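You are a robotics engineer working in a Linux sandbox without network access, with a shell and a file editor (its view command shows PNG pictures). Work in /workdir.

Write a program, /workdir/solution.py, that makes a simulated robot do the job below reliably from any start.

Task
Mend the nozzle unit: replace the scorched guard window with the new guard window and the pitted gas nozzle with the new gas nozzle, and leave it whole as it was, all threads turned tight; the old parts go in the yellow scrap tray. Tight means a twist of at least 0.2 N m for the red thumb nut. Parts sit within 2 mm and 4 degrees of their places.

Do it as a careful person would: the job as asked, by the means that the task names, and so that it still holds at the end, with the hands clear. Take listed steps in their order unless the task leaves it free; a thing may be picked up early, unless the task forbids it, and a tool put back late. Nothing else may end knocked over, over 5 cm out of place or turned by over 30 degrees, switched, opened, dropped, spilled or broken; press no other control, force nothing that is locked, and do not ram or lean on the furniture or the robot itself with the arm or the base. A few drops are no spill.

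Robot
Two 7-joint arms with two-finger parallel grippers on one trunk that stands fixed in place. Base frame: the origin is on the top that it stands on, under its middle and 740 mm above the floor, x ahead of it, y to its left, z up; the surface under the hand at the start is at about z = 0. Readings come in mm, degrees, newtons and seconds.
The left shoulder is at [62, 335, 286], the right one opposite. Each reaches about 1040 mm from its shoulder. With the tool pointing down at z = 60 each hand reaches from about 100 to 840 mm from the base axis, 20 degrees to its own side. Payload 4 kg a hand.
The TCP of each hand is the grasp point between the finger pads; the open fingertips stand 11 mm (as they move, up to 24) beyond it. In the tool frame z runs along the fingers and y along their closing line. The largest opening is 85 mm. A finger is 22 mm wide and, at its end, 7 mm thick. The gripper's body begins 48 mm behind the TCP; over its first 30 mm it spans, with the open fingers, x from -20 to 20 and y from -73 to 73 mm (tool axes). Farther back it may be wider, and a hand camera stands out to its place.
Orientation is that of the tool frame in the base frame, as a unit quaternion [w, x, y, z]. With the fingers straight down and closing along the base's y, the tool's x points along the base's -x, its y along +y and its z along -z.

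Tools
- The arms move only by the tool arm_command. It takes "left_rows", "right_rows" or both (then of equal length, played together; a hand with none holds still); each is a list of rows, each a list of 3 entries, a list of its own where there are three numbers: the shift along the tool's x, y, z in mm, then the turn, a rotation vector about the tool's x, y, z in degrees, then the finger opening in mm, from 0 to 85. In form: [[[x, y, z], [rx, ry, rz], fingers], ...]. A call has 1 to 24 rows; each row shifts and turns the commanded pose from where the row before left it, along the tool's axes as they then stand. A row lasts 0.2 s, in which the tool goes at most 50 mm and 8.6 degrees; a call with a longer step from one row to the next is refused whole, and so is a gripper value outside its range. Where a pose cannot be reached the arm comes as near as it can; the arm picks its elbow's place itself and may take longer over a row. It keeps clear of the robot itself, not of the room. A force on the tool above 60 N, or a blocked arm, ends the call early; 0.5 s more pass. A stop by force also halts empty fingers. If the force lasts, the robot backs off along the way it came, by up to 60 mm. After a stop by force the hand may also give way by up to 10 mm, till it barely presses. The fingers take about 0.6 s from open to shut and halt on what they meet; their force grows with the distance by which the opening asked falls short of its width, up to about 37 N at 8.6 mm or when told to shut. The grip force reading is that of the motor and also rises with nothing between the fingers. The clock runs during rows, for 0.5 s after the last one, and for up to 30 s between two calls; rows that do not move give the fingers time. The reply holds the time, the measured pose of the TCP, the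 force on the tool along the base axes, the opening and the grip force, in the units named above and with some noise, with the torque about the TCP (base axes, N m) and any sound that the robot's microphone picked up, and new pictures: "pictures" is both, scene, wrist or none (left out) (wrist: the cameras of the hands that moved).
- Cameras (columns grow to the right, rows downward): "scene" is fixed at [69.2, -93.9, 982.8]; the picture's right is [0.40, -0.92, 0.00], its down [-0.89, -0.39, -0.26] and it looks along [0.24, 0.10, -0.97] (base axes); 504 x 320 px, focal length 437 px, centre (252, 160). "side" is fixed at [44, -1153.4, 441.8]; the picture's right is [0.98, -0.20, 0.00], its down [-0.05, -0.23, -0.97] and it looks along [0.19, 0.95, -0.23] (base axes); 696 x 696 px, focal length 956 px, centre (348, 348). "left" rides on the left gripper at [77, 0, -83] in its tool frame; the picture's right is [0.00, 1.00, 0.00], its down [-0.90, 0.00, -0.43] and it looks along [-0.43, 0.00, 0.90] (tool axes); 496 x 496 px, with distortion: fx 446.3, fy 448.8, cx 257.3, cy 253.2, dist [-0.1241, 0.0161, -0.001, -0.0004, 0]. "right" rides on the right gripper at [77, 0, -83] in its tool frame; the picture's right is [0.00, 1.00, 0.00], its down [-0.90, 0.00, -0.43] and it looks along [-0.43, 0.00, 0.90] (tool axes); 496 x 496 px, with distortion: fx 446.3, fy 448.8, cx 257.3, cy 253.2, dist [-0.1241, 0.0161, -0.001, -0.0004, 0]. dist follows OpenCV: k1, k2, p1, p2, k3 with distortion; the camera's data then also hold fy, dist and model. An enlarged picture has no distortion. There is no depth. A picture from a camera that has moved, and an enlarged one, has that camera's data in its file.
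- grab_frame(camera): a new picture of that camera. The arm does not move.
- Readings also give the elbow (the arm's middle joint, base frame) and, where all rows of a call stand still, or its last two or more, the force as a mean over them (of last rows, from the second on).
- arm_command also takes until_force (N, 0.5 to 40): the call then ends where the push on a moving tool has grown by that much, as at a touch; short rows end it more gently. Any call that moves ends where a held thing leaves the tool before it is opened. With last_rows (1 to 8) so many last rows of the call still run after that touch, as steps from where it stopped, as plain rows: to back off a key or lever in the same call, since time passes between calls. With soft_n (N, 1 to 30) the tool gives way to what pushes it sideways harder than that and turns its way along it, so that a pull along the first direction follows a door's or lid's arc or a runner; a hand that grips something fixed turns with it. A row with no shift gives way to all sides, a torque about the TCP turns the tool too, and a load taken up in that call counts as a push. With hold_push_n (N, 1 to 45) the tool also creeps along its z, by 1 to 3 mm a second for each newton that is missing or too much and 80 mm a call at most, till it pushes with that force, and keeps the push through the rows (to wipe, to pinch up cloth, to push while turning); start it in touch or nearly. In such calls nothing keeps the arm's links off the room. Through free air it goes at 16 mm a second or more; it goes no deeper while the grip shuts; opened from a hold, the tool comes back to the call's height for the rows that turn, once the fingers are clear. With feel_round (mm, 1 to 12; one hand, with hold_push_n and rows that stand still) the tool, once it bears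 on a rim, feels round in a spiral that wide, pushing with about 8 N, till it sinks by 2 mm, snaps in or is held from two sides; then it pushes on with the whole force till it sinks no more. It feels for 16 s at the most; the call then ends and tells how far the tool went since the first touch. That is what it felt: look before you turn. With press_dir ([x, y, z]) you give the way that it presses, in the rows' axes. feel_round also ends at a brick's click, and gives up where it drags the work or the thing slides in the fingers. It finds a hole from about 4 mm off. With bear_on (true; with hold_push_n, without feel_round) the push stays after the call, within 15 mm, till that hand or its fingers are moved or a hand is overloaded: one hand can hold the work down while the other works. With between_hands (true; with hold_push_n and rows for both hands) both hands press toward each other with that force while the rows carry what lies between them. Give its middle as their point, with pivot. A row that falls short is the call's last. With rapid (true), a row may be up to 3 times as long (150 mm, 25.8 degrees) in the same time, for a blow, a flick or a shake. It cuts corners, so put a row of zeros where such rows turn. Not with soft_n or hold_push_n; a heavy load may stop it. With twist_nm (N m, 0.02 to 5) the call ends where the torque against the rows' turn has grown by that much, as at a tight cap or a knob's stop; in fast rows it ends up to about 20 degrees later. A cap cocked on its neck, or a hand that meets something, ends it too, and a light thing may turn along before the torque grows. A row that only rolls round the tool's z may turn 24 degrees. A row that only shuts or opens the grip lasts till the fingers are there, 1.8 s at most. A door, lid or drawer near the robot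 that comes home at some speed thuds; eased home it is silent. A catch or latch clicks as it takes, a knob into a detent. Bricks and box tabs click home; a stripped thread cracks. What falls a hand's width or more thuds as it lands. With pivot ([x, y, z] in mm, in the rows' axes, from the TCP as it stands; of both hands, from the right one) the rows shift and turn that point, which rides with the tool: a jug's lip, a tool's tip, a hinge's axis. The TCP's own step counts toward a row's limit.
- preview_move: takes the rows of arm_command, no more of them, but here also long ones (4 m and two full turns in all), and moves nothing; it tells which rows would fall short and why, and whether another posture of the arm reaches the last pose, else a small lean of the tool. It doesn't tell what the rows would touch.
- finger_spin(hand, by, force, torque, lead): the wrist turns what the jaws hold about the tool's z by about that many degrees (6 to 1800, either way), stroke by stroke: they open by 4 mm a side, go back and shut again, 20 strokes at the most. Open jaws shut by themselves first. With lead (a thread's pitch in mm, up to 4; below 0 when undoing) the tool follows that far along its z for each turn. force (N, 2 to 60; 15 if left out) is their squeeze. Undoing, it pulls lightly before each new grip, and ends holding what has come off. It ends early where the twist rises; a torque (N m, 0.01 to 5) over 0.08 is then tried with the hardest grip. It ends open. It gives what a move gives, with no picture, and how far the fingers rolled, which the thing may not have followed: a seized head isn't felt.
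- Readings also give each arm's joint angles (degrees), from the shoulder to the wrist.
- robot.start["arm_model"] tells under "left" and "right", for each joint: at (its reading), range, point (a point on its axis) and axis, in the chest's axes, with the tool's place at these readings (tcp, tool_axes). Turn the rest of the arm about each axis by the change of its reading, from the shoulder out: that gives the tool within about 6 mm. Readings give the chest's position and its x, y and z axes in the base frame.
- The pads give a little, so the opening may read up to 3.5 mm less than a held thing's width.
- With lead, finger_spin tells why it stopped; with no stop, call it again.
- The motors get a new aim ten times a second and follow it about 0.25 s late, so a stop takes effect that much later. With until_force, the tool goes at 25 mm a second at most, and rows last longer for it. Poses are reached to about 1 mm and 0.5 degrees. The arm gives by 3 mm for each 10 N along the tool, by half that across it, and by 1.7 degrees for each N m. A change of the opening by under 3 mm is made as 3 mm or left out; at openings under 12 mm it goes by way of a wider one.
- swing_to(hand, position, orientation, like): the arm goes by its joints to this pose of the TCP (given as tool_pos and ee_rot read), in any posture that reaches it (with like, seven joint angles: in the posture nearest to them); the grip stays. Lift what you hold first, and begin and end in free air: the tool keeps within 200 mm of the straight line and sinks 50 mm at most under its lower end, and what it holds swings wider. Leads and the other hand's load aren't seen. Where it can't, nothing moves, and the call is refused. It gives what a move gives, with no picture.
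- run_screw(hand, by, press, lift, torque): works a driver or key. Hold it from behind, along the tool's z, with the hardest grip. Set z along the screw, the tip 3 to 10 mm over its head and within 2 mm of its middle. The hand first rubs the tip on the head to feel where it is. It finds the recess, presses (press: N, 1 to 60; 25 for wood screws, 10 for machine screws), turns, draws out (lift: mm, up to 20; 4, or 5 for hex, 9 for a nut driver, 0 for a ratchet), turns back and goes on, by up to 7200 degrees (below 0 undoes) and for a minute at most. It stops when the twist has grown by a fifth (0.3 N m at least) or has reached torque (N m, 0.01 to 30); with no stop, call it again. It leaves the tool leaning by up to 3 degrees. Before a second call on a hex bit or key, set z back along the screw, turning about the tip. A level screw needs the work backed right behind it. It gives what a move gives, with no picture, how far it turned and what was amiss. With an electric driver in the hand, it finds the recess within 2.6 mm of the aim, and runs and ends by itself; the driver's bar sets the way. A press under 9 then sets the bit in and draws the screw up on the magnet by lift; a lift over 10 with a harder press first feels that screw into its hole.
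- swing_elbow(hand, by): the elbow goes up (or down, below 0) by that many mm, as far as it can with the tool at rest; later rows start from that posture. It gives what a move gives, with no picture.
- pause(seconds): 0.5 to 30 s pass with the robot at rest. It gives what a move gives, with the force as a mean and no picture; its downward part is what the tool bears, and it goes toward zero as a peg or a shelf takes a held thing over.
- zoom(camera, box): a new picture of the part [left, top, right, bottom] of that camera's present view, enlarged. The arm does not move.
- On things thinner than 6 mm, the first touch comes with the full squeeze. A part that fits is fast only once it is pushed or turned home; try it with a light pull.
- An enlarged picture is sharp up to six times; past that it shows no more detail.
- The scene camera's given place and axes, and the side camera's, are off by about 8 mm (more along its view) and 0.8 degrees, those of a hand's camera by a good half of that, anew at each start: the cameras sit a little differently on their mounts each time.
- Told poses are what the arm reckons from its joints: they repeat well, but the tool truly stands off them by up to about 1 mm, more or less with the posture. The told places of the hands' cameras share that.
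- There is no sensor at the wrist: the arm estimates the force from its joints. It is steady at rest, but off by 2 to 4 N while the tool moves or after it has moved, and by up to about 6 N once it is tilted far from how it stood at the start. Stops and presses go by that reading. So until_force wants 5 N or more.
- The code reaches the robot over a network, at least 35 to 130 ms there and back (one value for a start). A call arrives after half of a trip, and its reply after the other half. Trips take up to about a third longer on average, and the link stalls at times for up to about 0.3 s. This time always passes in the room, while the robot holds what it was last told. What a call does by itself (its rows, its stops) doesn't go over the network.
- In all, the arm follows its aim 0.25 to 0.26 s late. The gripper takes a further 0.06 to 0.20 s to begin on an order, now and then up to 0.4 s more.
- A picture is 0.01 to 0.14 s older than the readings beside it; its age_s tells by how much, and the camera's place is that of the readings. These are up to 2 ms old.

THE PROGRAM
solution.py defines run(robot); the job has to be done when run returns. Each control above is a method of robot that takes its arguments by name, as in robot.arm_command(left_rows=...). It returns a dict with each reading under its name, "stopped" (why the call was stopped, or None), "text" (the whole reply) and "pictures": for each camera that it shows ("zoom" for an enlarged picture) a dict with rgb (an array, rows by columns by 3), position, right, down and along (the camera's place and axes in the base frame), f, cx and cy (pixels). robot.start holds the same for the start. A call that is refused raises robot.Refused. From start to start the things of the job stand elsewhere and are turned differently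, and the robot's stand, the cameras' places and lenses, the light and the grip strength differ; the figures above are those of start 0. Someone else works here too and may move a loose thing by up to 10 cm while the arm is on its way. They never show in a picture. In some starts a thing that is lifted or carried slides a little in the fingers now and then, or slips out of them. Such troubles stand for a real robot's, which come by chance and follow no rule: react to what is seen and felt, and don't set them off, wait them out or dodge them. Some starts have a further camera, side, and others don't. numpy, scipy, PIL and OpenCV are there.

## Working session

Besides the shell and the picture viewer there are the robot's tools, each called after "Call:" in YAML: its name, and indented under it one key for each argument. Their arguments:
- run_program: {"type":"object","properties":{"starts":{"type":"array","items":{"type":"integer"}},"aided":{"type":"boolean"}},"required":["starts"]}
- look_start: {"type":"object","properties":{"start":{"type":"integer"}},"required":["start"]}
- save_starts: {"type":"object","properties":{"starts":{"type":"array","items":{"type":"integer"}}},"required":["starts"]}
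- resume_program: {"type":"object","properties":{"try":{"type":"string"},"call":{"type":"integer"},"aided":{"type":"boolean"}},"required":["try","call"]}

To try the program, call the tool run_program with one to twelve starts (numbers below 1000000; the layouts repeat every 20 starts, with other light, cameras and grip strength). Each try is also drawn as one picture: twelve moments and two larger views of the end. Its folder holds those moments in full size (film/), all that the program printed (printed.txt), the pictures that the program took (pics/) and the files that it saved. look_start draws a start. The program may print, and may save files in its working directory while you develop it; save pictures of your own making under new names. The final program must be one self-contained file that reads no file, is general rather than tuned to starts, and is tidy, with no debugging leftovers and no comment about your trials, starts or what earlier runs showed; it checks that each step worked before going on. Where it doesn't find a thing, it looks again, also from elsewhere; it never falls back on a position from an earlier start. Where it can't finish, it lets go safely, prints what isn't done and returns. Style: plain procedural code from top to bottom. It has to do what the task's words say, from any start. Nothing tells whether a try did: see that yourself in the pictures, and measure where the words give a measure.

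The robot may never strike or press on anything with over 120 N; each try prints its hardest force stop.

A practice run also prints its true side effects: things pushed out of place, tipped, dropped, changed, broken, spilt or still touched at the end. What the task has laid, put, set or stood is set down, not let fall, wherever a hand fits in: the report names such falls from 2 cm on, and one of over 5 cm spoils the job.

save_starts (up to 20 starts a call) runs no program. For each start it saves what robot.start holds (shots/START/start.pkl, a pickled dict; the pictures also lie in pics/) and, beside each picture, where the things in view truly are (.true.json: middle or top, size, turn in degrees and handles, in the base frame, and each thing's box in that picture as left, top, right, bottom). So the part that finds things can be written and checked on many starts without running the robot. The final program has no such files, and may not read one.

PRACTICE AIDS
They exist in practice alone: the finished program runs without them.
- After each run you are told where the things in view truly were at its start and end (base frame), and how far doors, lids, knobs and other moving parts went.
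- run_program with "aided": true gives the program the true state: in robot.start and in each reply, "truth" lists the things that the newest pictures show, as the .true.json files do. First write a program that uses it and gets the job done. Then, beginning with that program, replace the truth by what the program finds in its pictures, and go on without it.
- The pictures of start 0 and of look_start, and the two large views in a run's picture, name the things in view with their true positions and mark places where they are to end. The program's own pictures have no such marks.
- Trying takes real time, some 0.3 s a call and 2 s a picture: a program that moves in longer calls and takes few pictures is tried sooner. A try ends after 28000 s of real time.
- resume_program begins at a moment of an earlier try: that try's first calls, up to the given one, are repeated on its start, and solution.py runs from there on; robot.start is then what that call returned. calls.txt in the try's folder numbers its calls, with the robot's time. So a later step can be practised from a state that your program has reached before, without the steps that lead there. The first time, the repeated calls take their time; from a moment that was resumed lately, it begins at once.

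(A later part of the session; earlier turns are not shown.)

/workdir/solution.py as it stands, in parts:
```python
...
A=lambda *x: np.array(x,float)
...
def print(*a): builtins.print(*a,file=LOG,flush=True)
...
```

View /workdir/start0/pics/000_scene.png

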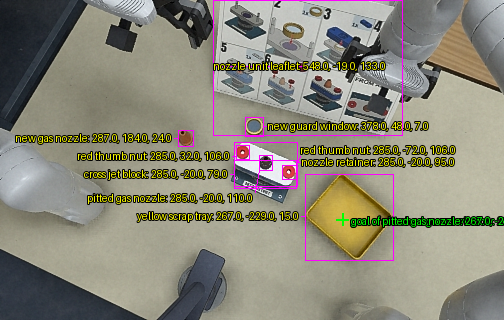

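View /workdir/start0/pics/000_side.png

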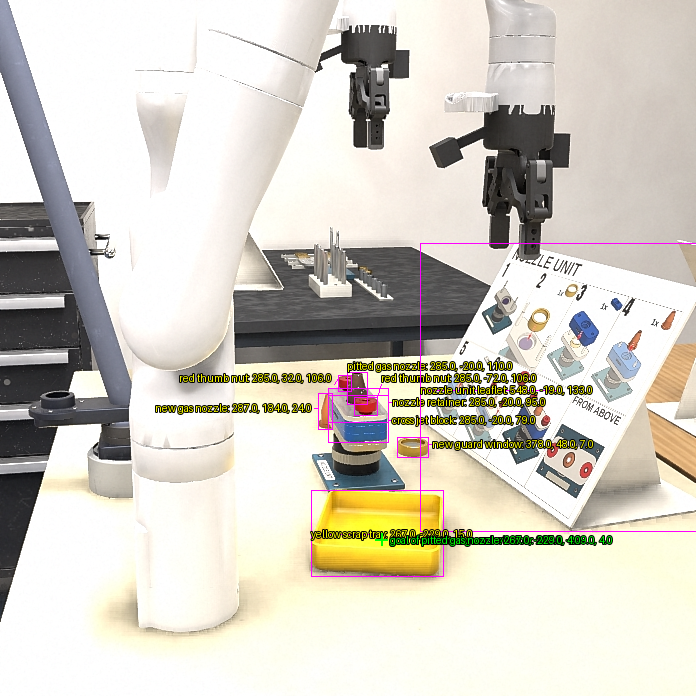

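```bash
cd /workdir; python3 - <<'E'
import pickle,json,glob,numpy as np
for i in range(20):
    s=pickle.load(open(f'shots/{i}/start.pkl','rb'))
    T={}
    for f in sorted(glob.glob(f'shots/{i}/pics/*.true.json')):
        for t in json.load(open(f))['things']:
            if 'centre' in t: T[t['name']]=t
    def g(n):
        for k,t in T.items():
            if n in k: return '(%d,%d|%d)'%(t['centre'][0],t['centre'][1],t['yaw'])
        return None
    sc=s['pictures']['scene']
    print(i,'U',g('retainer'),'tray',g('tray'),'leaf',g('leaflet'),'win',g('new guard'),'noz',g('new gas'),'side' in s['pictures'], 'cam',np.round(sc['position']).astype(int),sc['f'],sc['rgb'].shape[:2],'wf',s['pictures']['left']['f'],s['pictures']['left']['rgb'].shape[:2],'sh',s['arm_model']['left']['point'][1], s['chest position'])
E
python3 - <<'E'
import pickle
s=pickle.load(open('/workdir/shots/3/start.pkl','rb'))
print(s['arm_model'])
print({k:v for k,v in s['pictures']['left'].items() if k!='rgb'})
print(s['text'])
E
```

```text
0 U (285,-20|-90) tray (267,-229|-108) leaf (548,-19|-82) win (378,48|-26) noz (287,184|-98) True cam [ 69 -94 983] 436.8 (320, 504) wf 446.3 (496, 496) sh [61.9, 335.0, 0.0] [-0.0, 0.0, 285.7]
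1 U (335,30|-90) tray (372,-204|-110) leaf (597,-28|-91) win (420,124|-139) noz (306,146|169) True cam [  -2   88 1008] 438.2 (320, 504) wf 446.3 (496, 496) sh [56.4, 333.9, 0.0] [-0.1, 0.1, 285.8]
2 U (235,-70|-90) tray (258,-288|-101) leaf (481,-92|-93) win (153,266|-1) noz (302,103|-161) True cam [ -97 -240 1011] 426.8 (320, 504) wf 446.3 (496, 496) sh [60.1, 335.4, 0.0] [0.1, 0.0, 285.8]
3 U (470,-15|0) tray None leaf (527,208|2) win (586,18|-5) noz (514,63|122) True cam [ 652 -322  923] 398.0 (320, 504) wf 446.3 (496, 496) sh [58.4, 335.1, 0.0] [0.3, 0.0, 285.9]
4 U (335,-20|-90) tray (298,-289|-83) leaf (610,-67|-98) win (345,113|-11) noz (150,144|16) True cam [  16 -197 1031] 396.0 (320, 504) wf 446.3 (496, 496) sh [59.8, 335.4, 0.0] [0.1, -0.2, 285.8]
5 U (285,30|-90) tray (157,-138|-96) leaf (541,145|-92) win (335,150|33) noz (291,226|-91) True cam [-37 -94 968] 366.4 (320, 504) wf 446.3 (496, 496) sh [65.2, 328.6, 0.0] [-0.1, 0.1, 285.9]
6 U (335,-70|-90) tray (316,-293|-94) leaf (628,-173|-92) win (256,34|-14) noz (343,127|-34) True cam [  5 -46 980] 372.5 (320, 504) wf 446.3 (496, 496) sh [62.2, 334.9, 0.0] [-0.0, -0.1, 285.7]
7 U (185,30|-90) tray (252,-277|-57) leaf (396,117|-75) win (191,-124|13) noz (177,260|-86) True cam [ -95  -56 1063] 439.6 (320, 504) wf 446.3 (496, 496) sh [62.2, 334.9, 0.0] [0.0, 0.1, 285.7]
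8 U (335,-20|-90) tray (380,-331|-72) leaf (599,-123|-88) win (430,274|99) noz (421,190|-23) True cam [  76  -50 1078] 439.6 (320, 504) wf 446.3 (496, 496) sh [61.3, 335.2, 0.0] [-0.1, -0.1, 285.7]
9 U (285,130|-90) tray None leaf (550,196|-91) win (386,108|110) noz (207,133|128) True cam [ 104  -39 1076] 326.9 (320, 504) wf 446.3 (496, 496) sh [62.7, 334.7, 0.0] [-0.1, 0.1, 285.8]
10 U (335,-20|-90) tray (289,-261|-102) leaf (569,-115|-104) win (346,202|69) noz (266,267|83) True cam [ 182   22 1063] 439.6 (320, 504) wf 446.3 (496, 496) sh [59.7, 335.4, 0.0] [0.0, -0.1, 285.6]
11 U (335,-20|-90) tray (216,-263|-112) leaf (535,-113|-93) win (340,134|-92) noz (278,182|93) True cam [ 35  -2 981] 395.0 (320, 504) wf 446.3 (496, 496) sh [61.1, 335.3, 0.0] [-0.0, -0.1, 285.6]
12 U (335,-20|-90) tray (237,-243|-61) leaf (593,-17|-82) win (304,87|147) noz (267,271|33) True cam [  -6 -117  989] 387.2 (320, 504) wf 446.3 (496, 496) sh [59.0, 335.3, 0.0] [0.1, 0.0, 286.0]
13 U (335,-20|-90) tray (311,-257|-78) leaf (564,-130|-91) win (373,220|-35) noz (176,5|25) True cam [-65 161 999] 414.5 (320, 504) wf 446.3 (496, 496) sh [61.5, 335.2, 0.0] [-0.1, 0.0, 285.8]
14 U (285,-20|-90) tray (421,-304|-127) leaf (489,86|-72) win (263,293|-178) noz (161,-17|-37) True cam [  74  -66 1154] 439.6 (320, 504) wf 446.3 (496, 496) sh [63.0, 334.4, 0.0] [0.1, 0.1, 285.8]
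15 U (285,30|-90) tray (283,-185|-76) leaf (544,-51|-80) win (334,212|12) noz (222,164|85) True cam [ 108 -113 1004] 439.6 (320, 504) wf 446.3 (496, 496) sh [62.6, 334.7, 0.0] [0.0, -0.0, 286.0]
16 U (235,-120|-90) tray (215,-416|-76) leaf (430,-103|-86) win (120,-1|-2) noz (130,112|63) True cam [ -80 -120 1035] 439.6 (320, 504) wf 446.3 (496, 496) sh [63.3, 334.2, 0.0] [-0.0, -0.0, 285.9]
17 U (335,-20|-90) tray (221,-286|-71) leaf (565,-78|-85) win (335,212|-83) noz (243,-40|138) True cam [  48  -59 1011] 422.8 (320, 504) wf 446.3 (496, 496) sh [59.9, 335.4, 0.0] [-0.1, -0.0, 285.7]
18 U (335,-20|-90) tray (308,-188|88) leaf (552,-143|-84) win (457,127|-74) noz (308,253|2) True cam [-34 -87 983] 439.6 (320, 504) wf 446.3 (496, 496) sh [64.2, 326.7, 0.0] [0.1, -0.2, 285.9]
19 U (285,-20|-90) tray (217,-331|-119) leaf (551,12|-81) win (166,-6|-96) noz (358,70|73) True cam [ -54 -210 1022] 399.7 (320, 504) wf 446.3 (496, 496) sh [62.2, 334.9, 0.0] [-0.0, -0.1, 285.8]
{'left': {'at': [-17.23, 20.9, -59.5, 81.59, 17.92, 87.46, 138.66], 'range': [[-175.0, 175.0], [-126.0, 126.0], [-175.0, 175.0], [2.0, 145.0], [-175.0, 175.0], [-117.0, 117.0], [-175.0, 175.0]], 'point': [[60.0, 330.0, -128.3], [58.4, 335.1, 0.0], [128.2, 363.5, 196.6], [195.9, 381.1, 395.1], [348.4, 239.0, 388.2], [427.8, 168.9, 383.7], [427.9, 168.6, 216.2]], 'axis': [[0.0, 0.0, -1.0], [-0.2962, 0.9551, 0.0], [0.3407, 0.1057, 0.9342], [0.6185, 0.7232, -0.3074], [0.7503, -0.6597, -0.0424], [0.6603, 0.751, 0.0], [0.0014, -0.0012, -1.0]], 'slides': [False, False, False, False, False, False, False], 'tcp': [428.1, 168.4, 74.2], 'tool_axes': [[-1.0, -0.0003, -0.0014], [-0.0003, 1.0, -0.0012], [0.0014, -0.0012, -1.0]]}, 'right': {'at': [-1.85, 18.68, -39.56, 80.97, 11.86, 84.54, 142.67], 'range': [[-175.0, 175.0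], [-126.0, 126.0], [-175.0, 175.0], [2.0, 145.0], [-175.0, 175.0], [-117.0, 117.0], [-175.0, 175.0]], 'point': [[60.0, -330.0, -128.3], [59.8, -335.4, 0.0], [127.0, -343.9, 199.3], [190.6, -341.1, 399.9], [351.9, -210.2, 381.4], [435.7, -146.1, 371.3], [435.6, -146.1, 203.8]], 'axis': [[0.0, 0.0, 1.0], [0.0323, 0.9995, 0.0], [-0.3201, 0.0104, -0.9473], [-0.578, 0.7901, 0.204], [-0.7915, -0.6037, 0.0952], [-0.6065, 0.7951, -0.0007], [-0.0004, 0.0006, 1.0]], 'slides': [False, False, False, False, False, False, False], 'tcp': [435.7, -146.2, 61.8], 'tool_axes': [[-1.0, 0.0, -0.0004], [0.0, 1.0, -0.0006], [0.0004, -0.0006, -1.0]]}}
{'position': array([351.5, 168.1, 443.4]), 'right': array([ 0.0018,  1.    , -0.0016]), 'down': array([ 9.019e-01, -9.000e-04,  4.319e-01]), 'along': array([ 0.4319, -0.0022, -0.9019]), 'f': 446.3, 'cx': 257.3, 'cy': 253.2, 'fy': 448.8, 'dist': array([-0.1241,  0.0161, -0.001 , -0.0004,  0.    ]), 'model': 'radial', 'age_s': 0.023}
t: 0.0
left_tool_pos: [428.1, 168.2, 360.0]
left_ee_rot: [0.001, 0.0, 1.0, -0.001]
left_force: [0.0, 0.0, 0.0]
left_wrist_torque: [0.0, 0.0, 0.0]
left_opening: 85.3
left_finger_force: 0.0
left_joint angles: [-17.2, 20.9, -59.5, 81.6, 17.9, 87.5, 138.7]
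left_elbow: [195.9, 380.9, 681.0]
right_tool_pos: [435.6, -146.3, 347.6]
right_ee_rot: [0.0, 0.0, 1.0, 0.0]
right_force: [0.0, 0.0, 0.0]
right_wrist_torque: [0.0, 0.0, 0.0]
right_opening: 85.3
right_finger_force: 0.1
right_joint angles: [-1.9, 18.7, -39.6, 81.0, 11.9, 84.5, 142.7]
right_elbow: [190.0, -341.1, 686.1]
chest position: [0.3, 0.0, 285.9]
chest axes: [[1.0, -0.0004, 0.0], [0.0004, 1.0, 0.0], [0.0, 0.0, 1.0]]
```

View /workdir/dev/scenes0.png

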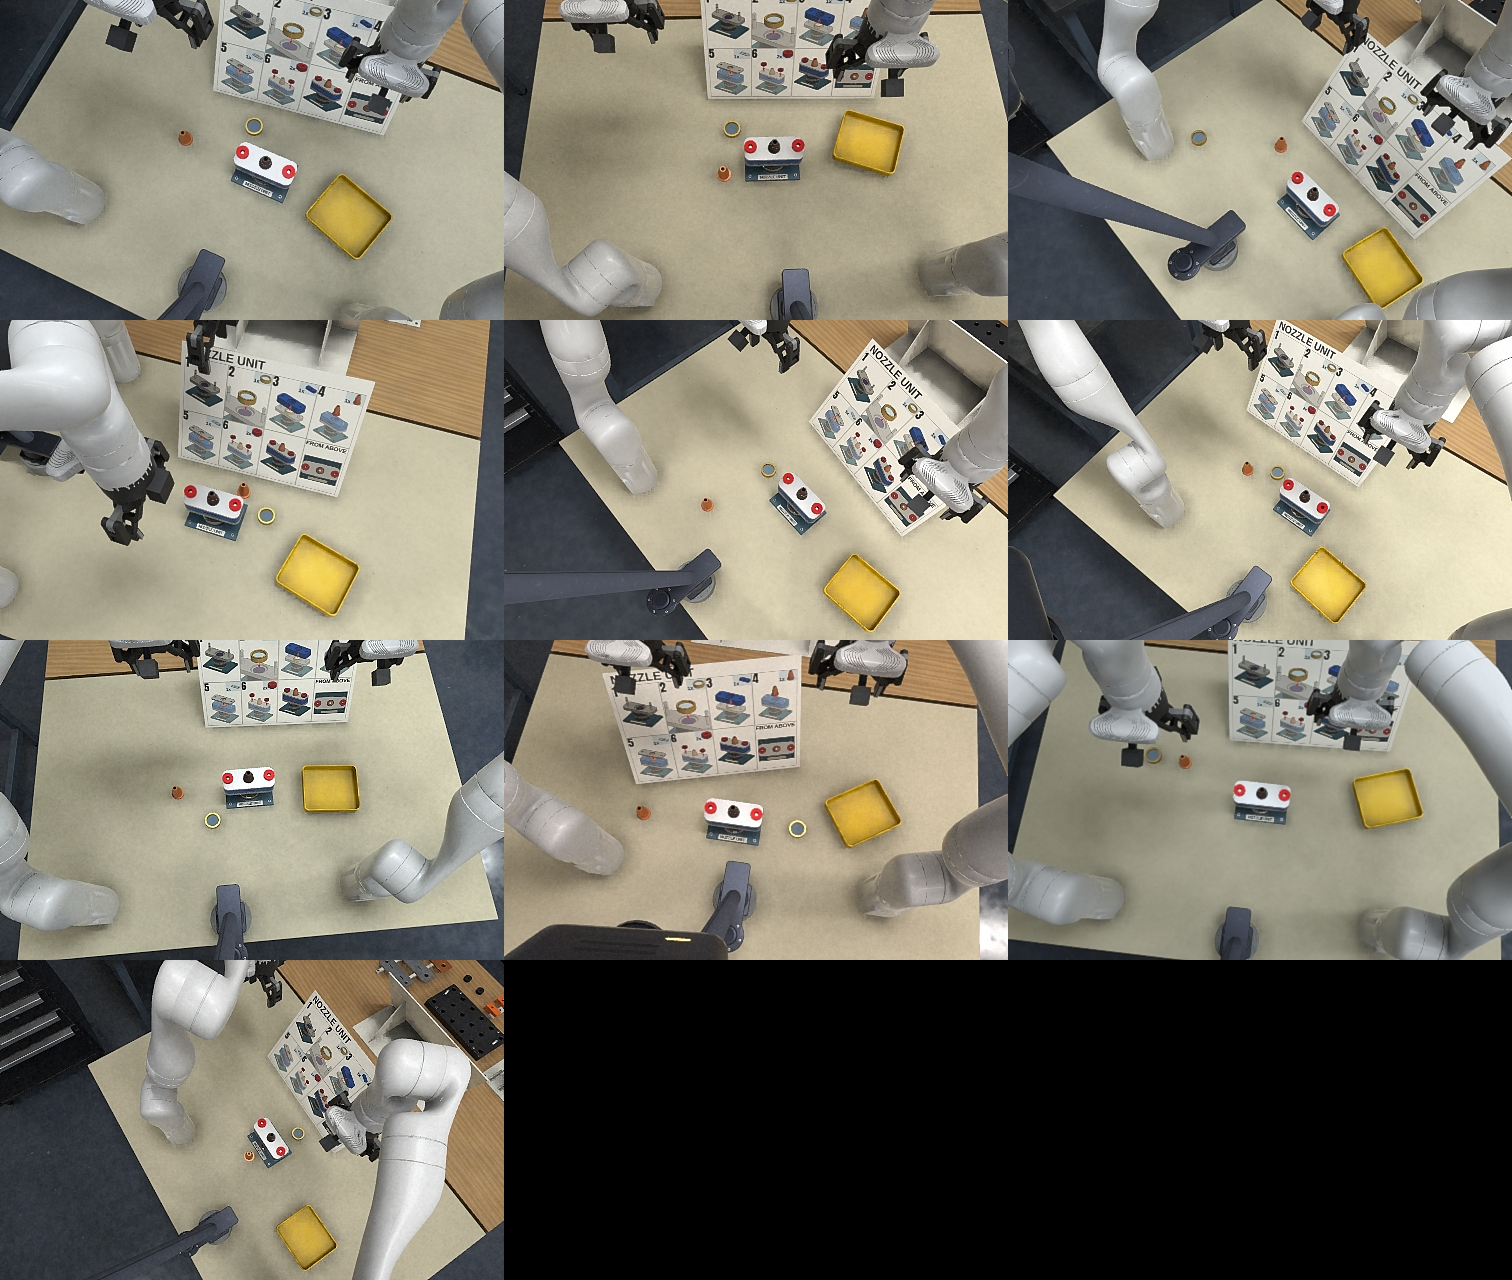

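```bash
cd /workdir; cat dev/mont.py; python3 - <<'E'
import pickle,numpy as np
from PIL import Image,ImageDraw
L=pickle.load(open('runs/006_start100/log.pkl','rb'))
print(len(L),[ (i,l['tag']) for i,l in enumerate(L)])
def mont(idx,out,cols=5,s=330):
    W=Image.new('RGB',(cols*s,s*((len(idx)+cols-1)//cols)))
    for k,i in enumerate(idx):
        im=Image.fromarray(L[i]['pic']['rgb']).resize((s,s)); ImageDraw.Draw(im).text((3,3),f"{i} {L[i]['tag']}",fill=(255,0,255))
        W.paste(im,((k%cols)*s,(k//cols)*s))
    W.save(out)
mont(list(range(0,25)),'dev/a.png'); mont(list(range(25,min(len(L),50))),'dev/b.png')
E
```

```text
import sys,glob
from PIL import Image,ImageDraw
out=sys.argv[1]; cols=int(sys.argv[2]); size=int(sys.argv[3]); fs=sys.argv[4:]
rows=(len(fs)+cols-1)//cols
W=Image.new('RGB',(cols*size,rows*size))
for j,f in enumerate(fs):
    im=Image.open(f).convert('RGB'); s=size/max(im.size); im=im.resize((int(im.size[0]*s),int(im.size[1]*s)),Image.LANCZOS)
    ImageDraw.Draw(im).text((3,3),f.split('/')[-1],fill=(255,0,255))
    W.paste(im,((j%cols)*size,(j//cols)*size))
W.save(out)
44 [(0, 'calib'), (1, 'calib'), (2, 'calib'), (3, 'calib'), (4, 'nut held'), (5, 'down nut'), (6, 'nut held'), (7, 'down nut'), (8, 'above retainer'), (9, 'held retainer'), (10, 'down retainer'), (11, 'above pitted'), (12, 'held pitted'), (13, 'down pitted'), (14, 'above block'), (15, 'held block'), (16, 'down block'), (17, 'above scorched'), (18, 'held scorched'), (19, 'down scorched'), (20, 'above new guard'), (21, 'held new guard'), (22, 'hover new guard'), (23, 'seated new guard'), (24, 'above block'), (25, 'held block'), (26, 'hover block'), (27, 'seated block'), (28, 'above new gas'), (29, 'held new gas'), (30, 'hover new gas'), (31, 'seated new gas'), (32, 'above retainer'),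 (33, 'held retainer'), (34, 'hover retainer'), (35, 'hover retainer'), (36, 'seated retainer'), (37, 'above nut'), (38, 'above nut'), (39, 'held nut'), (40, 'above nut'), (41, 'above nut'), (42, 'held nut'), (43, 'end')]
```

View /workdir/dev/a.png

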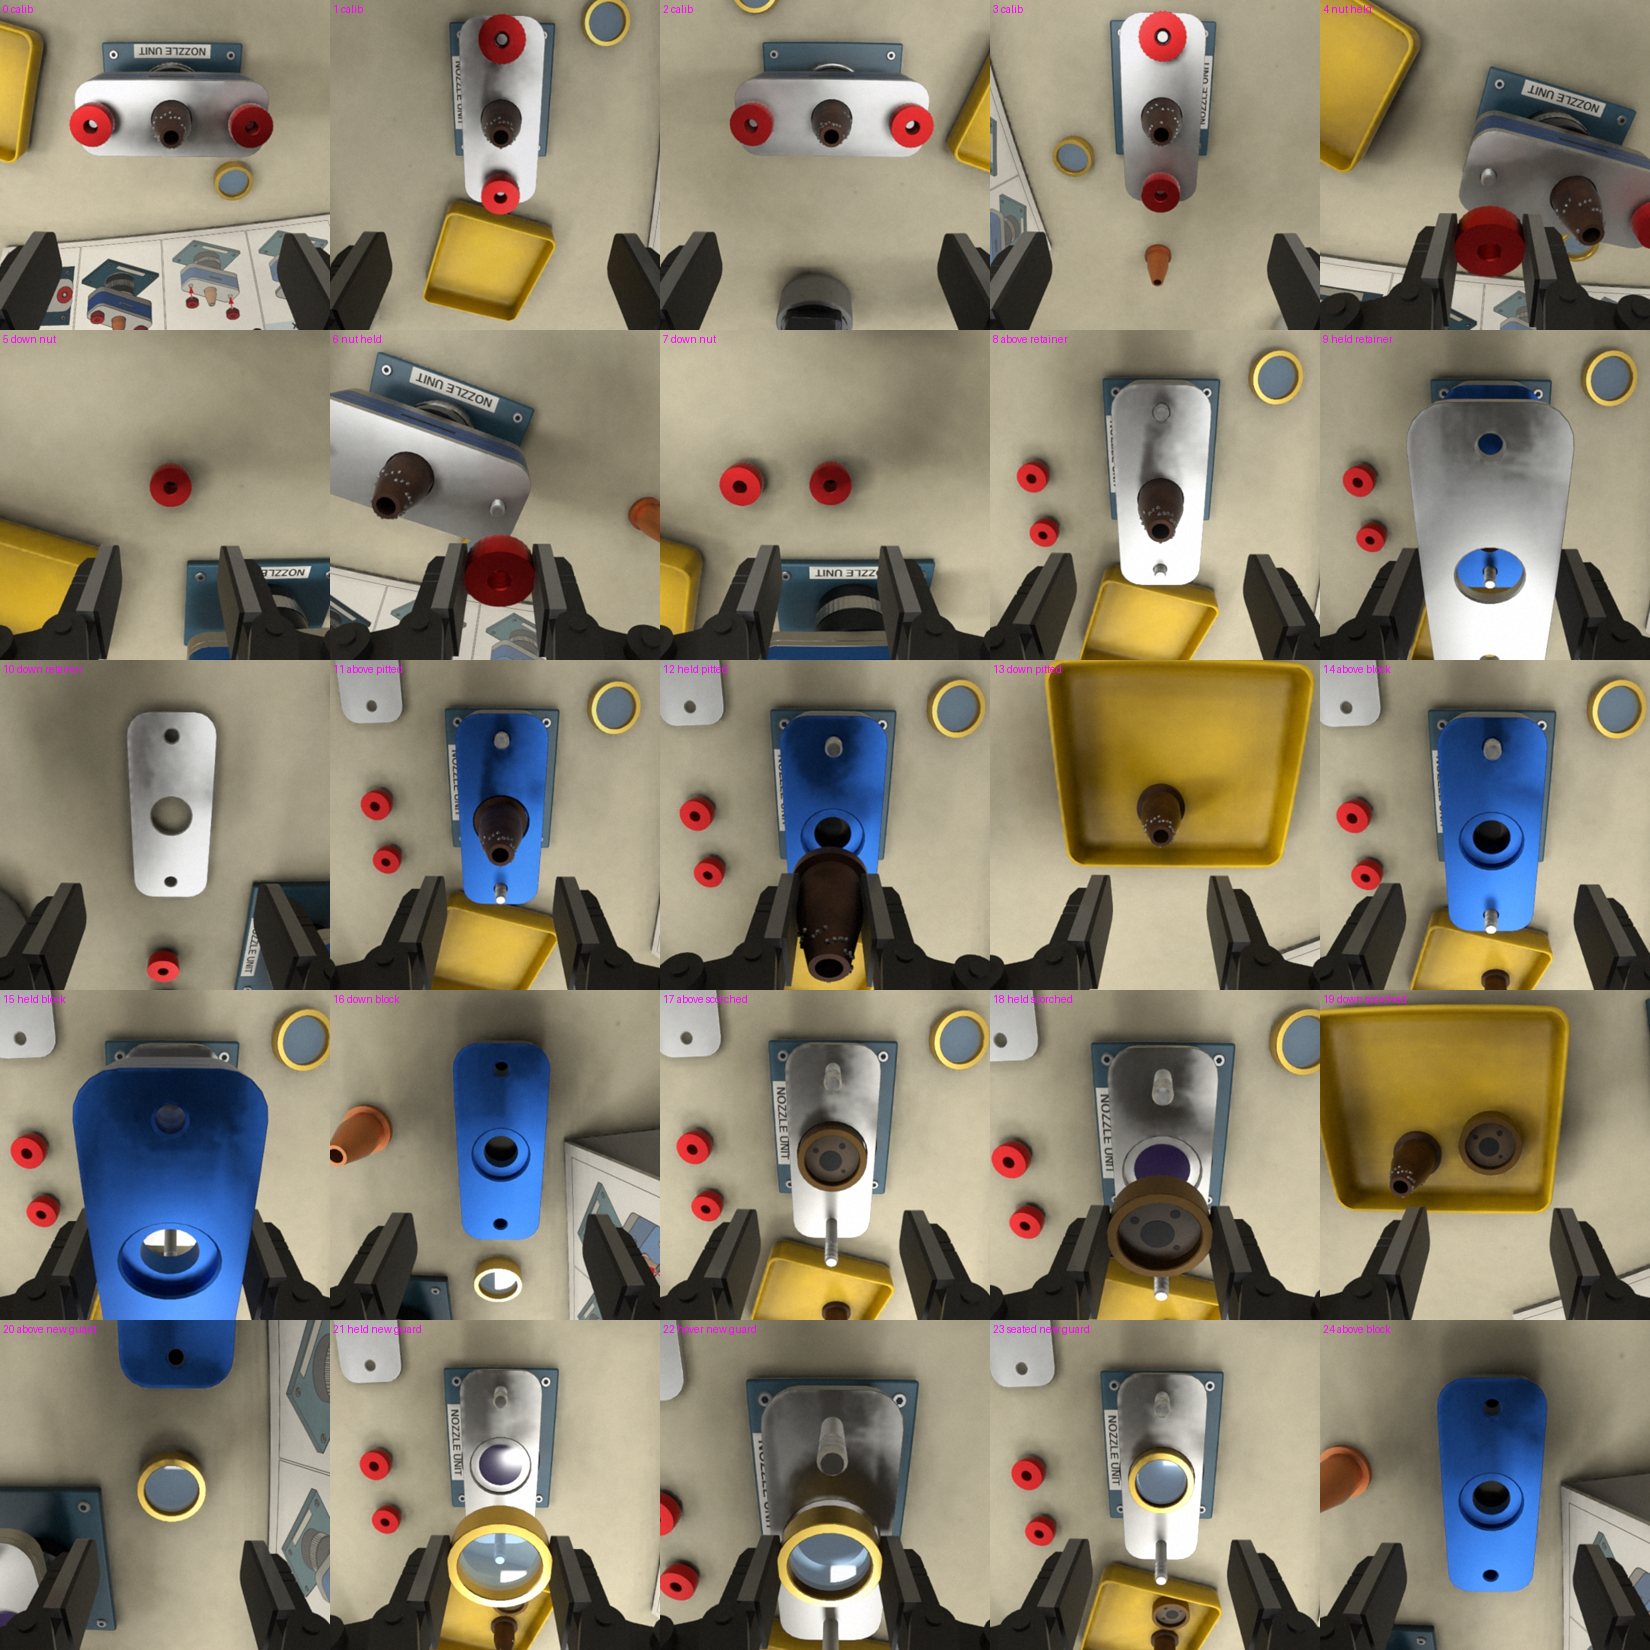

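View /workdir/dev/b.png

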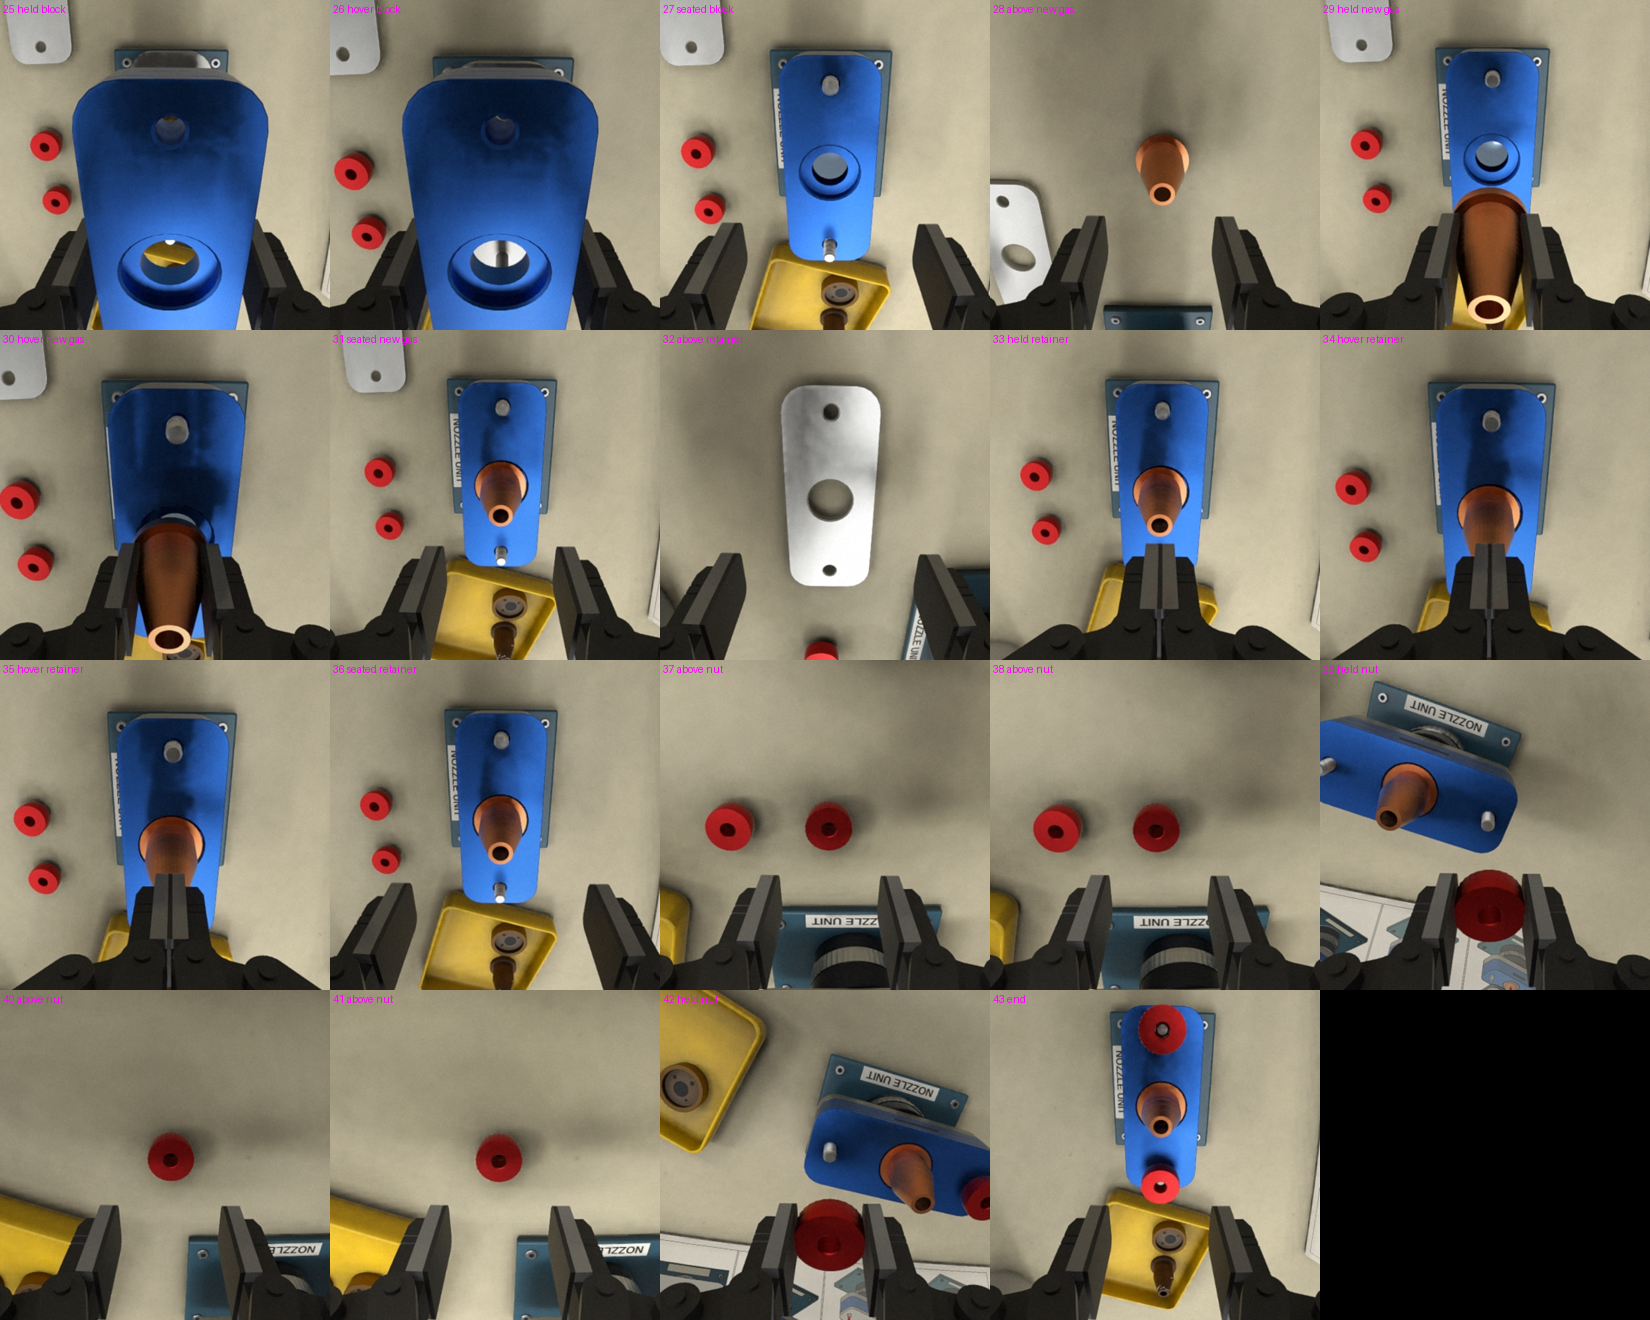

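```bash
mkdir -p /workdir/dev/p && cd /workdir && cat > dev/p/a_head.py <<'E'
"""Mend the nozzle unit: new guard window, new gas nozzle, old ones into the scrap tray.

Lengths are in mm, angles in degrees, poses are 4 x 4 matrices in the base frame.
Things are found by colour, measured by fitting their edges in the hand cameras,
and moved with whichever hand reaches them with room to spare.
"""
import cv2
import numpy as np
from scipy.optimize import least_squares
from scipy.spatial.transform import Rotation


# ---------------------------------------------------------------- poses

def pose(x=0.0, y=0.0, z=0.0, yaw=0.0, pitch=0.0, roll=0.0):
    """A shift, then turns about z, y and x."""
    (cz, cy, cx), (sz, sy, sx) = (f(np.radians([yaw, pitch, roll])) for f in (np.cos, np.sin))
    return np.array([[cz * cy, cz * sy * sx - sz * cx, cz * sy * cx + sz * sx, x],
                     [sz * cy, sz * sy * sx + cz * cx, sz * sy * cx - cz * sx, y],
                     [-sy, cy * sx, cy * cx, z],
                     [0.0, 0.0, 0.0, 1.0]])


inv = np.linalg.inv


def apply(T, points):
    """Points moved by one pose, or by each of a stack of poses."""
    return points @ np.swapaxes(T[..., :3, :3], -1, -2) + T[..., None, :3, 3]


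def wrap(angle):
    return (angle + 180.0) % 360.0 - 180.0


def yaw_of(T):
    return np.degrees(np.arctan2(T[..., 1, 0], T[..., 0, 0]))


def angle_between(a, b):
    return np.degrees(np.arccos(np.clip(np.sum(a * b, axis=-1), -1.0, 1.0)))


def unit_length(v):
    return v / (np.linalg.norm(v, axis=-1, keepdims=True) + 1e-9)


def distance(A, B):
    return np.linalg.norm(A[:3, 3] - B[:3, 3])


E
cat > dev/p/b_shapes.py <<'E'
# ---------------------------------------------------------------- shapes

def prism(z0, z1, r, r_top=None, size=None, at=(0, 0), hole=False, rims="tb"):
    """A cylinder, a cone or, with size, a box with corner radius r; rims names its sharp edges."""
    half = (0.0, 0.0) if size is None else (size[0] / 2 - r, size[1] / 2 - r)
    return dict(z=(z0, z1), r=(r, r if r_top is None else r_top), half=half, at=at,
                hole=hole, rims=rims)


def box(x0, x1, y0, y1, z0, z1, rims=""):
    return prism(z0, z1, 0.5, size=(abs(x1 - x0), abs(y1 - y0)),
                 at=((x0 + x1) / 2, (y0 + y1) / 2), rims=rims)


STUDS = ((-52, 0), (52, 0))
STUD_TOP = 106.0
SHAPES = {
    "nut": [prism(0, 5, 8, rims="b"), prism(5, 16, 13.5), prism(0, 16, 4, hole=True, rims="t")],
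    "window": [prism(0, 14, 21), prism(0, 14, 17, hole=True, rims="t")],
    "nozzle": [prism(0, 6, 17), prism(6, 26, 13, rims="b"), prism(26, 48, 13, 6.5, rims="t"),
               prism(0, 48, 4.5, hole=True, rims="t")],
    "retainer": [prism(0, 6, 14, size=(132, 54)), prism(0, 6, 14, hole=True)]
                + [prism(0, 6, 4.8, at=at, hole=True, rims="t") for at in STUDS],
    "block": [prism(0, 26, 14, size=(132, 54)), prism(20, 26, 17.6, hole=True, rims="t"),
              prism(0, 20, 10, hole=True, rims="t")]
             + [prism(0, 26, 4.8, at=at, hole=True, rims="t") for at in STUDS],
    "stand": [prism(0, 6, 1, size=(110, 110), rims="t"), prism(6, 56, 30, rims=""),
              prism(56, 66, 14, size=(132, 54)), prism(62, 66, 21.5, hole=True, rims="t")]
             + [prism(66, STUD_TOP, 4, at=at, rims="") for at in STUDS],
    "tray": [prism(0, 30, 12, size=(150, 130)), prism(4, 30, 9, size=(144, 124), hole=True, rims="t")],
}


def fingertip(opening):
    """How far the fingertips stand beyond the TCP."""
    return 24.2 - 57.15 * (1 - np.sqrt(1 - ((opening / 2 - 6) / 57.15) ** 2))


def hand_shape(opening):
    tip, y = fingertip(opening), opening / 2
    shape = [box(-11, 11, s * y, s * (y + 7), tip - 38, tip) for s in (-1, 1)]
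    shape += [box(-11, 11, s * (y + 7), s * (y + 14), tip - 38, tip - 6) for s in (-1, 1)]
    shape += [box(-18, 18, s * y, s * (y + 33), tip - 62, tip - 38) for s in (-1, 1)]
    return shape + [box(-20, 20, -73, 73, -85, -48), prism(-340, -60, 48, rims=""),
                    box(55, 102, -18, 18, -115, -68), box(-64, -40, -18, 18, -122, -78),
                    box(40, 87, -47, 47, -162, -133)]


def outline(part, level, step):
    """Evenly spaced points round the lower (0) or upper (1) rim of a prism."""
    turn = np.radians(np.repeat([0, 90, 180, 270], 10) + np.tile(np.linspace(0, 90, 10), 4))
    corners = np.repeat([[1, 1], [-1, 1], [-1, -1], [1, -1]], 10, axis=0) * part["half"]
    line = part["at"] + corners + part["r"][level] * np.c_[np.cos(turn), np.sin(turn)]
    line = np.vstack([line, line[:1]])
    along = np.r_[0, np.cumsum(np.linalg.norm(np.diff(line, axis=0), axis=1))]
    s = np.linspace(0, along[-1], max(16, int(along[-1] / step)), endpoint=False)
    return np.c_[np.interp(s, along, line[:, 0]), np.interp(s, along, line[:, 1]),
                 np.full(len(s), float(part["z"][level]))]


def inside(shape, points, skin=0.0):
    """Which points lie in the shape, deeper than skin."""
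    solid = np.zeros(points.shape[:-1], bool)
    for part in shape:
        (z0, z1), (r0, r1) = part["z"], part["r"]
        depth = -skin if part["hole"] else skin
        layer = (points[..., 2] > z0 + min(depth, 0)) & (points[..., 2] < z1 - min(depth, 0))
        p = points[layer]
        out = np.maximum(np.abs(p[:, :2] - part["at"]) - part["half"], 0)
        layer[layer] = np.hypot(*out.T) < r0 + (r1 - r0) * (p[:, 2] - z0) / (z1 - z0) - depth
        solid = solid & ~layer if part["hole"] else solid | layer
    return solid


def sharp_edges(shape, eye, step):
    """Points and directions along a shape's rims, and along its outline as seen from eye."""
    points, directions = [], []
    for part in shape:
        for level in (0, 1):
            if "bt"[level] in part["rims"]:
                rim = outline(part, level, step)
                points.append(rim)
                directions.append(np.roll(rim, -1, axis=0) - np.roll(rim, 1, axis=0))
        (z0, z1), (r0, r1) = part["z"], part["r"]
        towards = eye[:2] - part["at"]
        cosine = (r0 + (r1 - r0) * (eye[2] - z0) / (z1 - z0)) / (np.hypot(*towards) + 1e-6)
        if part["rims"] and not part["hole"] and not any(part["half"]) and abs(cosine) < 1:
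            for turn in np.arctan2(towards[1], towards[0]) + np.array([-1, 1]) * np.arccos(cosine):
                ends = np.c_[part["at"] + np.outer([r0, r1], [np.cos(turn), np.sin(turn)]), [z0, z1]]
                share = np.linspace(0.1, 0.9, max(2, int((z1 - z0) / step)))[:, None]
                points.append(ends[0] + share * (ends[1] - ends[0]))
                directions.append(np.repeat([ends[1] - ends[0]], len(share), axis=0))
    return np.vstack(points), unit_length(np.vstack(directions))


E
cat > dev/view.py <<'E'
import sys,pickle,numpy as np,cv2
from PIL import Image,ImageDraw
for f in ('a_head','b_shapes'): exec(open(f'/workdir/dev/p/{f}.py').read())
E
python3 - <<'E'
import pickle
L=pickle.load(open('/workdir/runs/006_start100/log.pkl','rb'))
for i in (0,9,22): 
    print(L[i]['tag'],L[i]['r']['right_tool_pos']); 
    for t in L[i]['truth']: print('  ',t)
E
```

```text
calib [304.6, -21.0, 219.2]
   {'name': 'new guard window', 'centre': [378.0, 48.0, 7.0], 'size': [42.0, 42.0, 14.0], 'yaw': -26.0, 'tilt': 0, 'foot_top_z': [0.0, 14.0]}
   {'name': 'cross jet block', 'centre': [285.0, -20.0, 79.0], 'size': [132.0, 54.0, 26.0], 'yaw': -90.0, 'tilt': 0, 'foot_top_z': [66.0, 92.0]}
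   {'name': 'new gas nozzle', 'centre': [287.0, 184.0, 24.0], 'size': [34.0, 34.0, 48.0], 'yaw': -98.0, 'tilt': 0, 'foot_top_z': [0.0, 48.0]}
   {'name': 'nozzle retainer', 'centre': [285.0, -20.0, 95.0], 'size': [132.0, 54.0, 6.0], 'yaw': -90.0, 'tilt': 0, 'foot_top_z': [92.0, 98.0]}
   {'name': 'red thumb nut', 'centre': [285.0, 32.0, 106.0], 'size': [27.0, 27.0, 16.0], 'yaw': -90.0, 'tilt': 0, 'foot_top_z': [98.0, 114.0]}
   {'name': 'red thumb nut', 'centre': [285.0, -72.0, 106.0], 'size': [27.0, 27.0, 16.0], 'yaw': -90.0, 'tilt': 0, 'foot_top_z': [98.0, 114.0]}
   {'name': 'pitted gas nozzle', 'centre': [285.0, -20.0, 110.0], 'size': [34.0, 34.0, 48.0], 'yaw': -90.0, 'tilt': 0, 'foot_top_z': [86.0, 134.0]}
   {'name': 'yellow scrap tray', 'top': [267.0, -229.0, 4.0], 'size': [144.0, 124.0], 'yaw': -108.0}
   {'name': 'nozzle unit leaflet', 'centre': [548.0, -19.0, 133.0], 'size': [420.0, 193.0, 265.0], 'yaw': -82.0, 'tilt': 0, 'foot_top_z': [0.0, 265.0]}
   {'name': 'yellow scrap tray', 'centre': [267.0, -229.0, 15.0], 'size': [150.0, 130.0, 30.0], 'yaw': -108.0, 'tilt': 0, 'foot_top_z': [0.0, 30.0]}
held retainer [285.2, -20.1, 175.4]
   {'name': 'new guard window', 'centre': [378.0, 48.0, 7.0], 'size': [42.0, 42.0, 14.0], 'yaw': -26.0, 'tilt': 0, 'foot_top_z': [0.0, 14.0]}
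   {'name': 'cross jet block', 'centre': [285.0, -20.0, 79.0], 'size': [132.0, 54.0, 26.0], 'yaw': -90.0, 'tilt': 0, 'foot_top_z': [66.0, 92.0]}
   {'name': 'new gas nozzle', 'centre': [287.0, 184.0, 24.0], 'size': [34.0, 34.0, 48.0], 'yaw': -98.0, 'tilt': 0, 'foot_top_z': [0.0, 48.0]}
   {'name': 'nozzle retainer', 'centre': [285.0, -20.0, 157.0], 'size': [132.0, 54.0, 6.0], 'yaw': -90.0, 'tilt': 0, 'foot_top_z': [154.0, 160.0]}
   {'name': 'red thumb nut', 'centre': [168.0, -39.0, 8.0], 'size': [27.0, 27.0, 16.0], 'yaw': 52.0, 'tilt': 0, 'foot_top_z': [0.0, 16.0]}
   {'name': 'red thumb nut', 'centre': [169.0, -98.0, 8.0], 'size': [27.0, 27.0, 16.0], 'yaw': 55.0, 'tilt': 0, 'foot_top_z': [0.0, 16.0]}
   {'name': 'pitted gas nozzle', 'centre': [285.0, -20.0, 110.0], 'size': [34.0, 34.0, 48.0], 'yaw': -90.0, 'tilt': 0, 'foot_top_z': [86.0, 134.0]}
   {'name': 'yellow scrap tray', 'top': [267.0, -229.0, 4.0], 'size': [144.0, 124.0], 'yaw': -108.0}
   {'name': 'yellow scrap tray', 'centre': [267.0, -229.0, 15.0], 'size': [150.0, 130.0, 30.0], 'yaw': -108.0, 'tilt': 0, 'foot_top_z': [0.0, 30.0]}
   {'name': 'nozzle unit leaflet', 'centre': [548.0, -19.0, 133.0], 'size': [420.0, 193.0, 265.0], 'yaw': -82.0, 'tilt': 0, 'foot_top_z': [0.0, 265.0]}
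hover new guard [284.8, -18.6, 99.3]
   {'name': 'new guard window', 'centre': [284.0, -19.0, 78.0], 'size': [42.0, 42.0, 14.0], 'yaw': -26.0, 'tilt': 0, 'foot_top_z': [71.0, 85.0]}
   {'name': 'cross jet block', 'centre': [380.0, 175.0, 13.0], 'size': [132.0, 54.0, 26.0], 'yaw': -90.0, 'tilt': 0, 'foot_top_z': [0.0, 26.0]}
   {'name': 'new gas nozzle', 'centre': [287.0, 184.0, 24.0], 'size': [34.0, 34.0, 48.0], 'yaw': -98.0, 'tilt': 0, 'foot_top_z': [0.0, 48.0]}
   {'name': 'nozzle retainer', 'centre': [174.0, 100.0, 3.0], 'size': [132.0, 54.0, 6.0], 'yaw': -90.0, 'tilt': 0, 'foot_top_z': [0.0, 6.0]}
   {'name': 'red thumb nut', 'centre': [168.0, -39.0, 8.0], 'size': [27.0, 27.0, 16.0], 'yaw': 52.0, 'tilt': 0, 'foot_top_z': [0.0, 16.0]}
   {'name': 'red thumb nut', 'centre': [169.0, -98.0, 8.0], 'size': [27.0, 27.0, 16.0], 'yaw': 55.0, 'tilt': 0, 'foot_top_z': [0.0, 16.0]}
   {'name': 'scorched guard window', 'centre': [297.0, -204.0, 11.0], 'size': [42.0, 42.0, 14.0], 'yaw': -18.0, 'tilt': 0, 'foot_top_z': [4.0, 18.0]}
   {'name': 'pitted gas nozzle', 'centre': [290.0, -256.0, 28.0], 'size': [34.0, 34.0, 48.0], 'yaw': -14.0, 'tilt': 0, 'foot_top_z': [4.0, 52.0]}
   {'name': 'yellow scrap tray', 'top': [267.0, -229.0, 4.0], 'size': [144.0, 124.0], 'yaw': -108.0}
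   {'name': 'yellow scrap tray', 'centre': [267.0, -229.0, 15.0], 'size': [150.0, 130.0, 30.0], 'yaw': -108.0, 'tilt': 0, 'foot_top_z': [0.0, 30.0]}
   {'name': 'nozzle unit leaflet', 'centre': [548.0, -19.0, 133.0], 'size': [420.0, 193.0, 265.0], 'yaw': -82.0, 'tilt': 0, 'foot_top_z': [0.0, 265.0]}
```

```bash
cd /workdir && python3 - <<'E'
import pickle,numpy as np
from PIL import Image
L=pickle.load(open('runs/005_start0/log.pkl','rb'))
print([(i,l['tag']) for i,l in enumerate(L)])
E
python3 dev/mont.py dev/a.png 3 560 runs/005_start0/pics/{094,112,131,147,150}_zoom.png runs/003_start0/pics/017_zoom.png
```

```text
[(0, 'calib'), (1, 'calib'), (2, 'calib'), (3, 'calib'), (4, 'nut held'), (5, 'nut held'), (6, 'above retainer'), (7, 'retainer held'), (8, 'retainer down'), (9, 'above pitted'), (10, 'nozzle held'), (11, 'nozzle down'), (12, 'above block'), (13, 'block held'), (14, 'block down'), (15, 'above scorched'), (16, 'window held'), (17, 'window down'), (18, 'seat'), (19, 'seat')]
```

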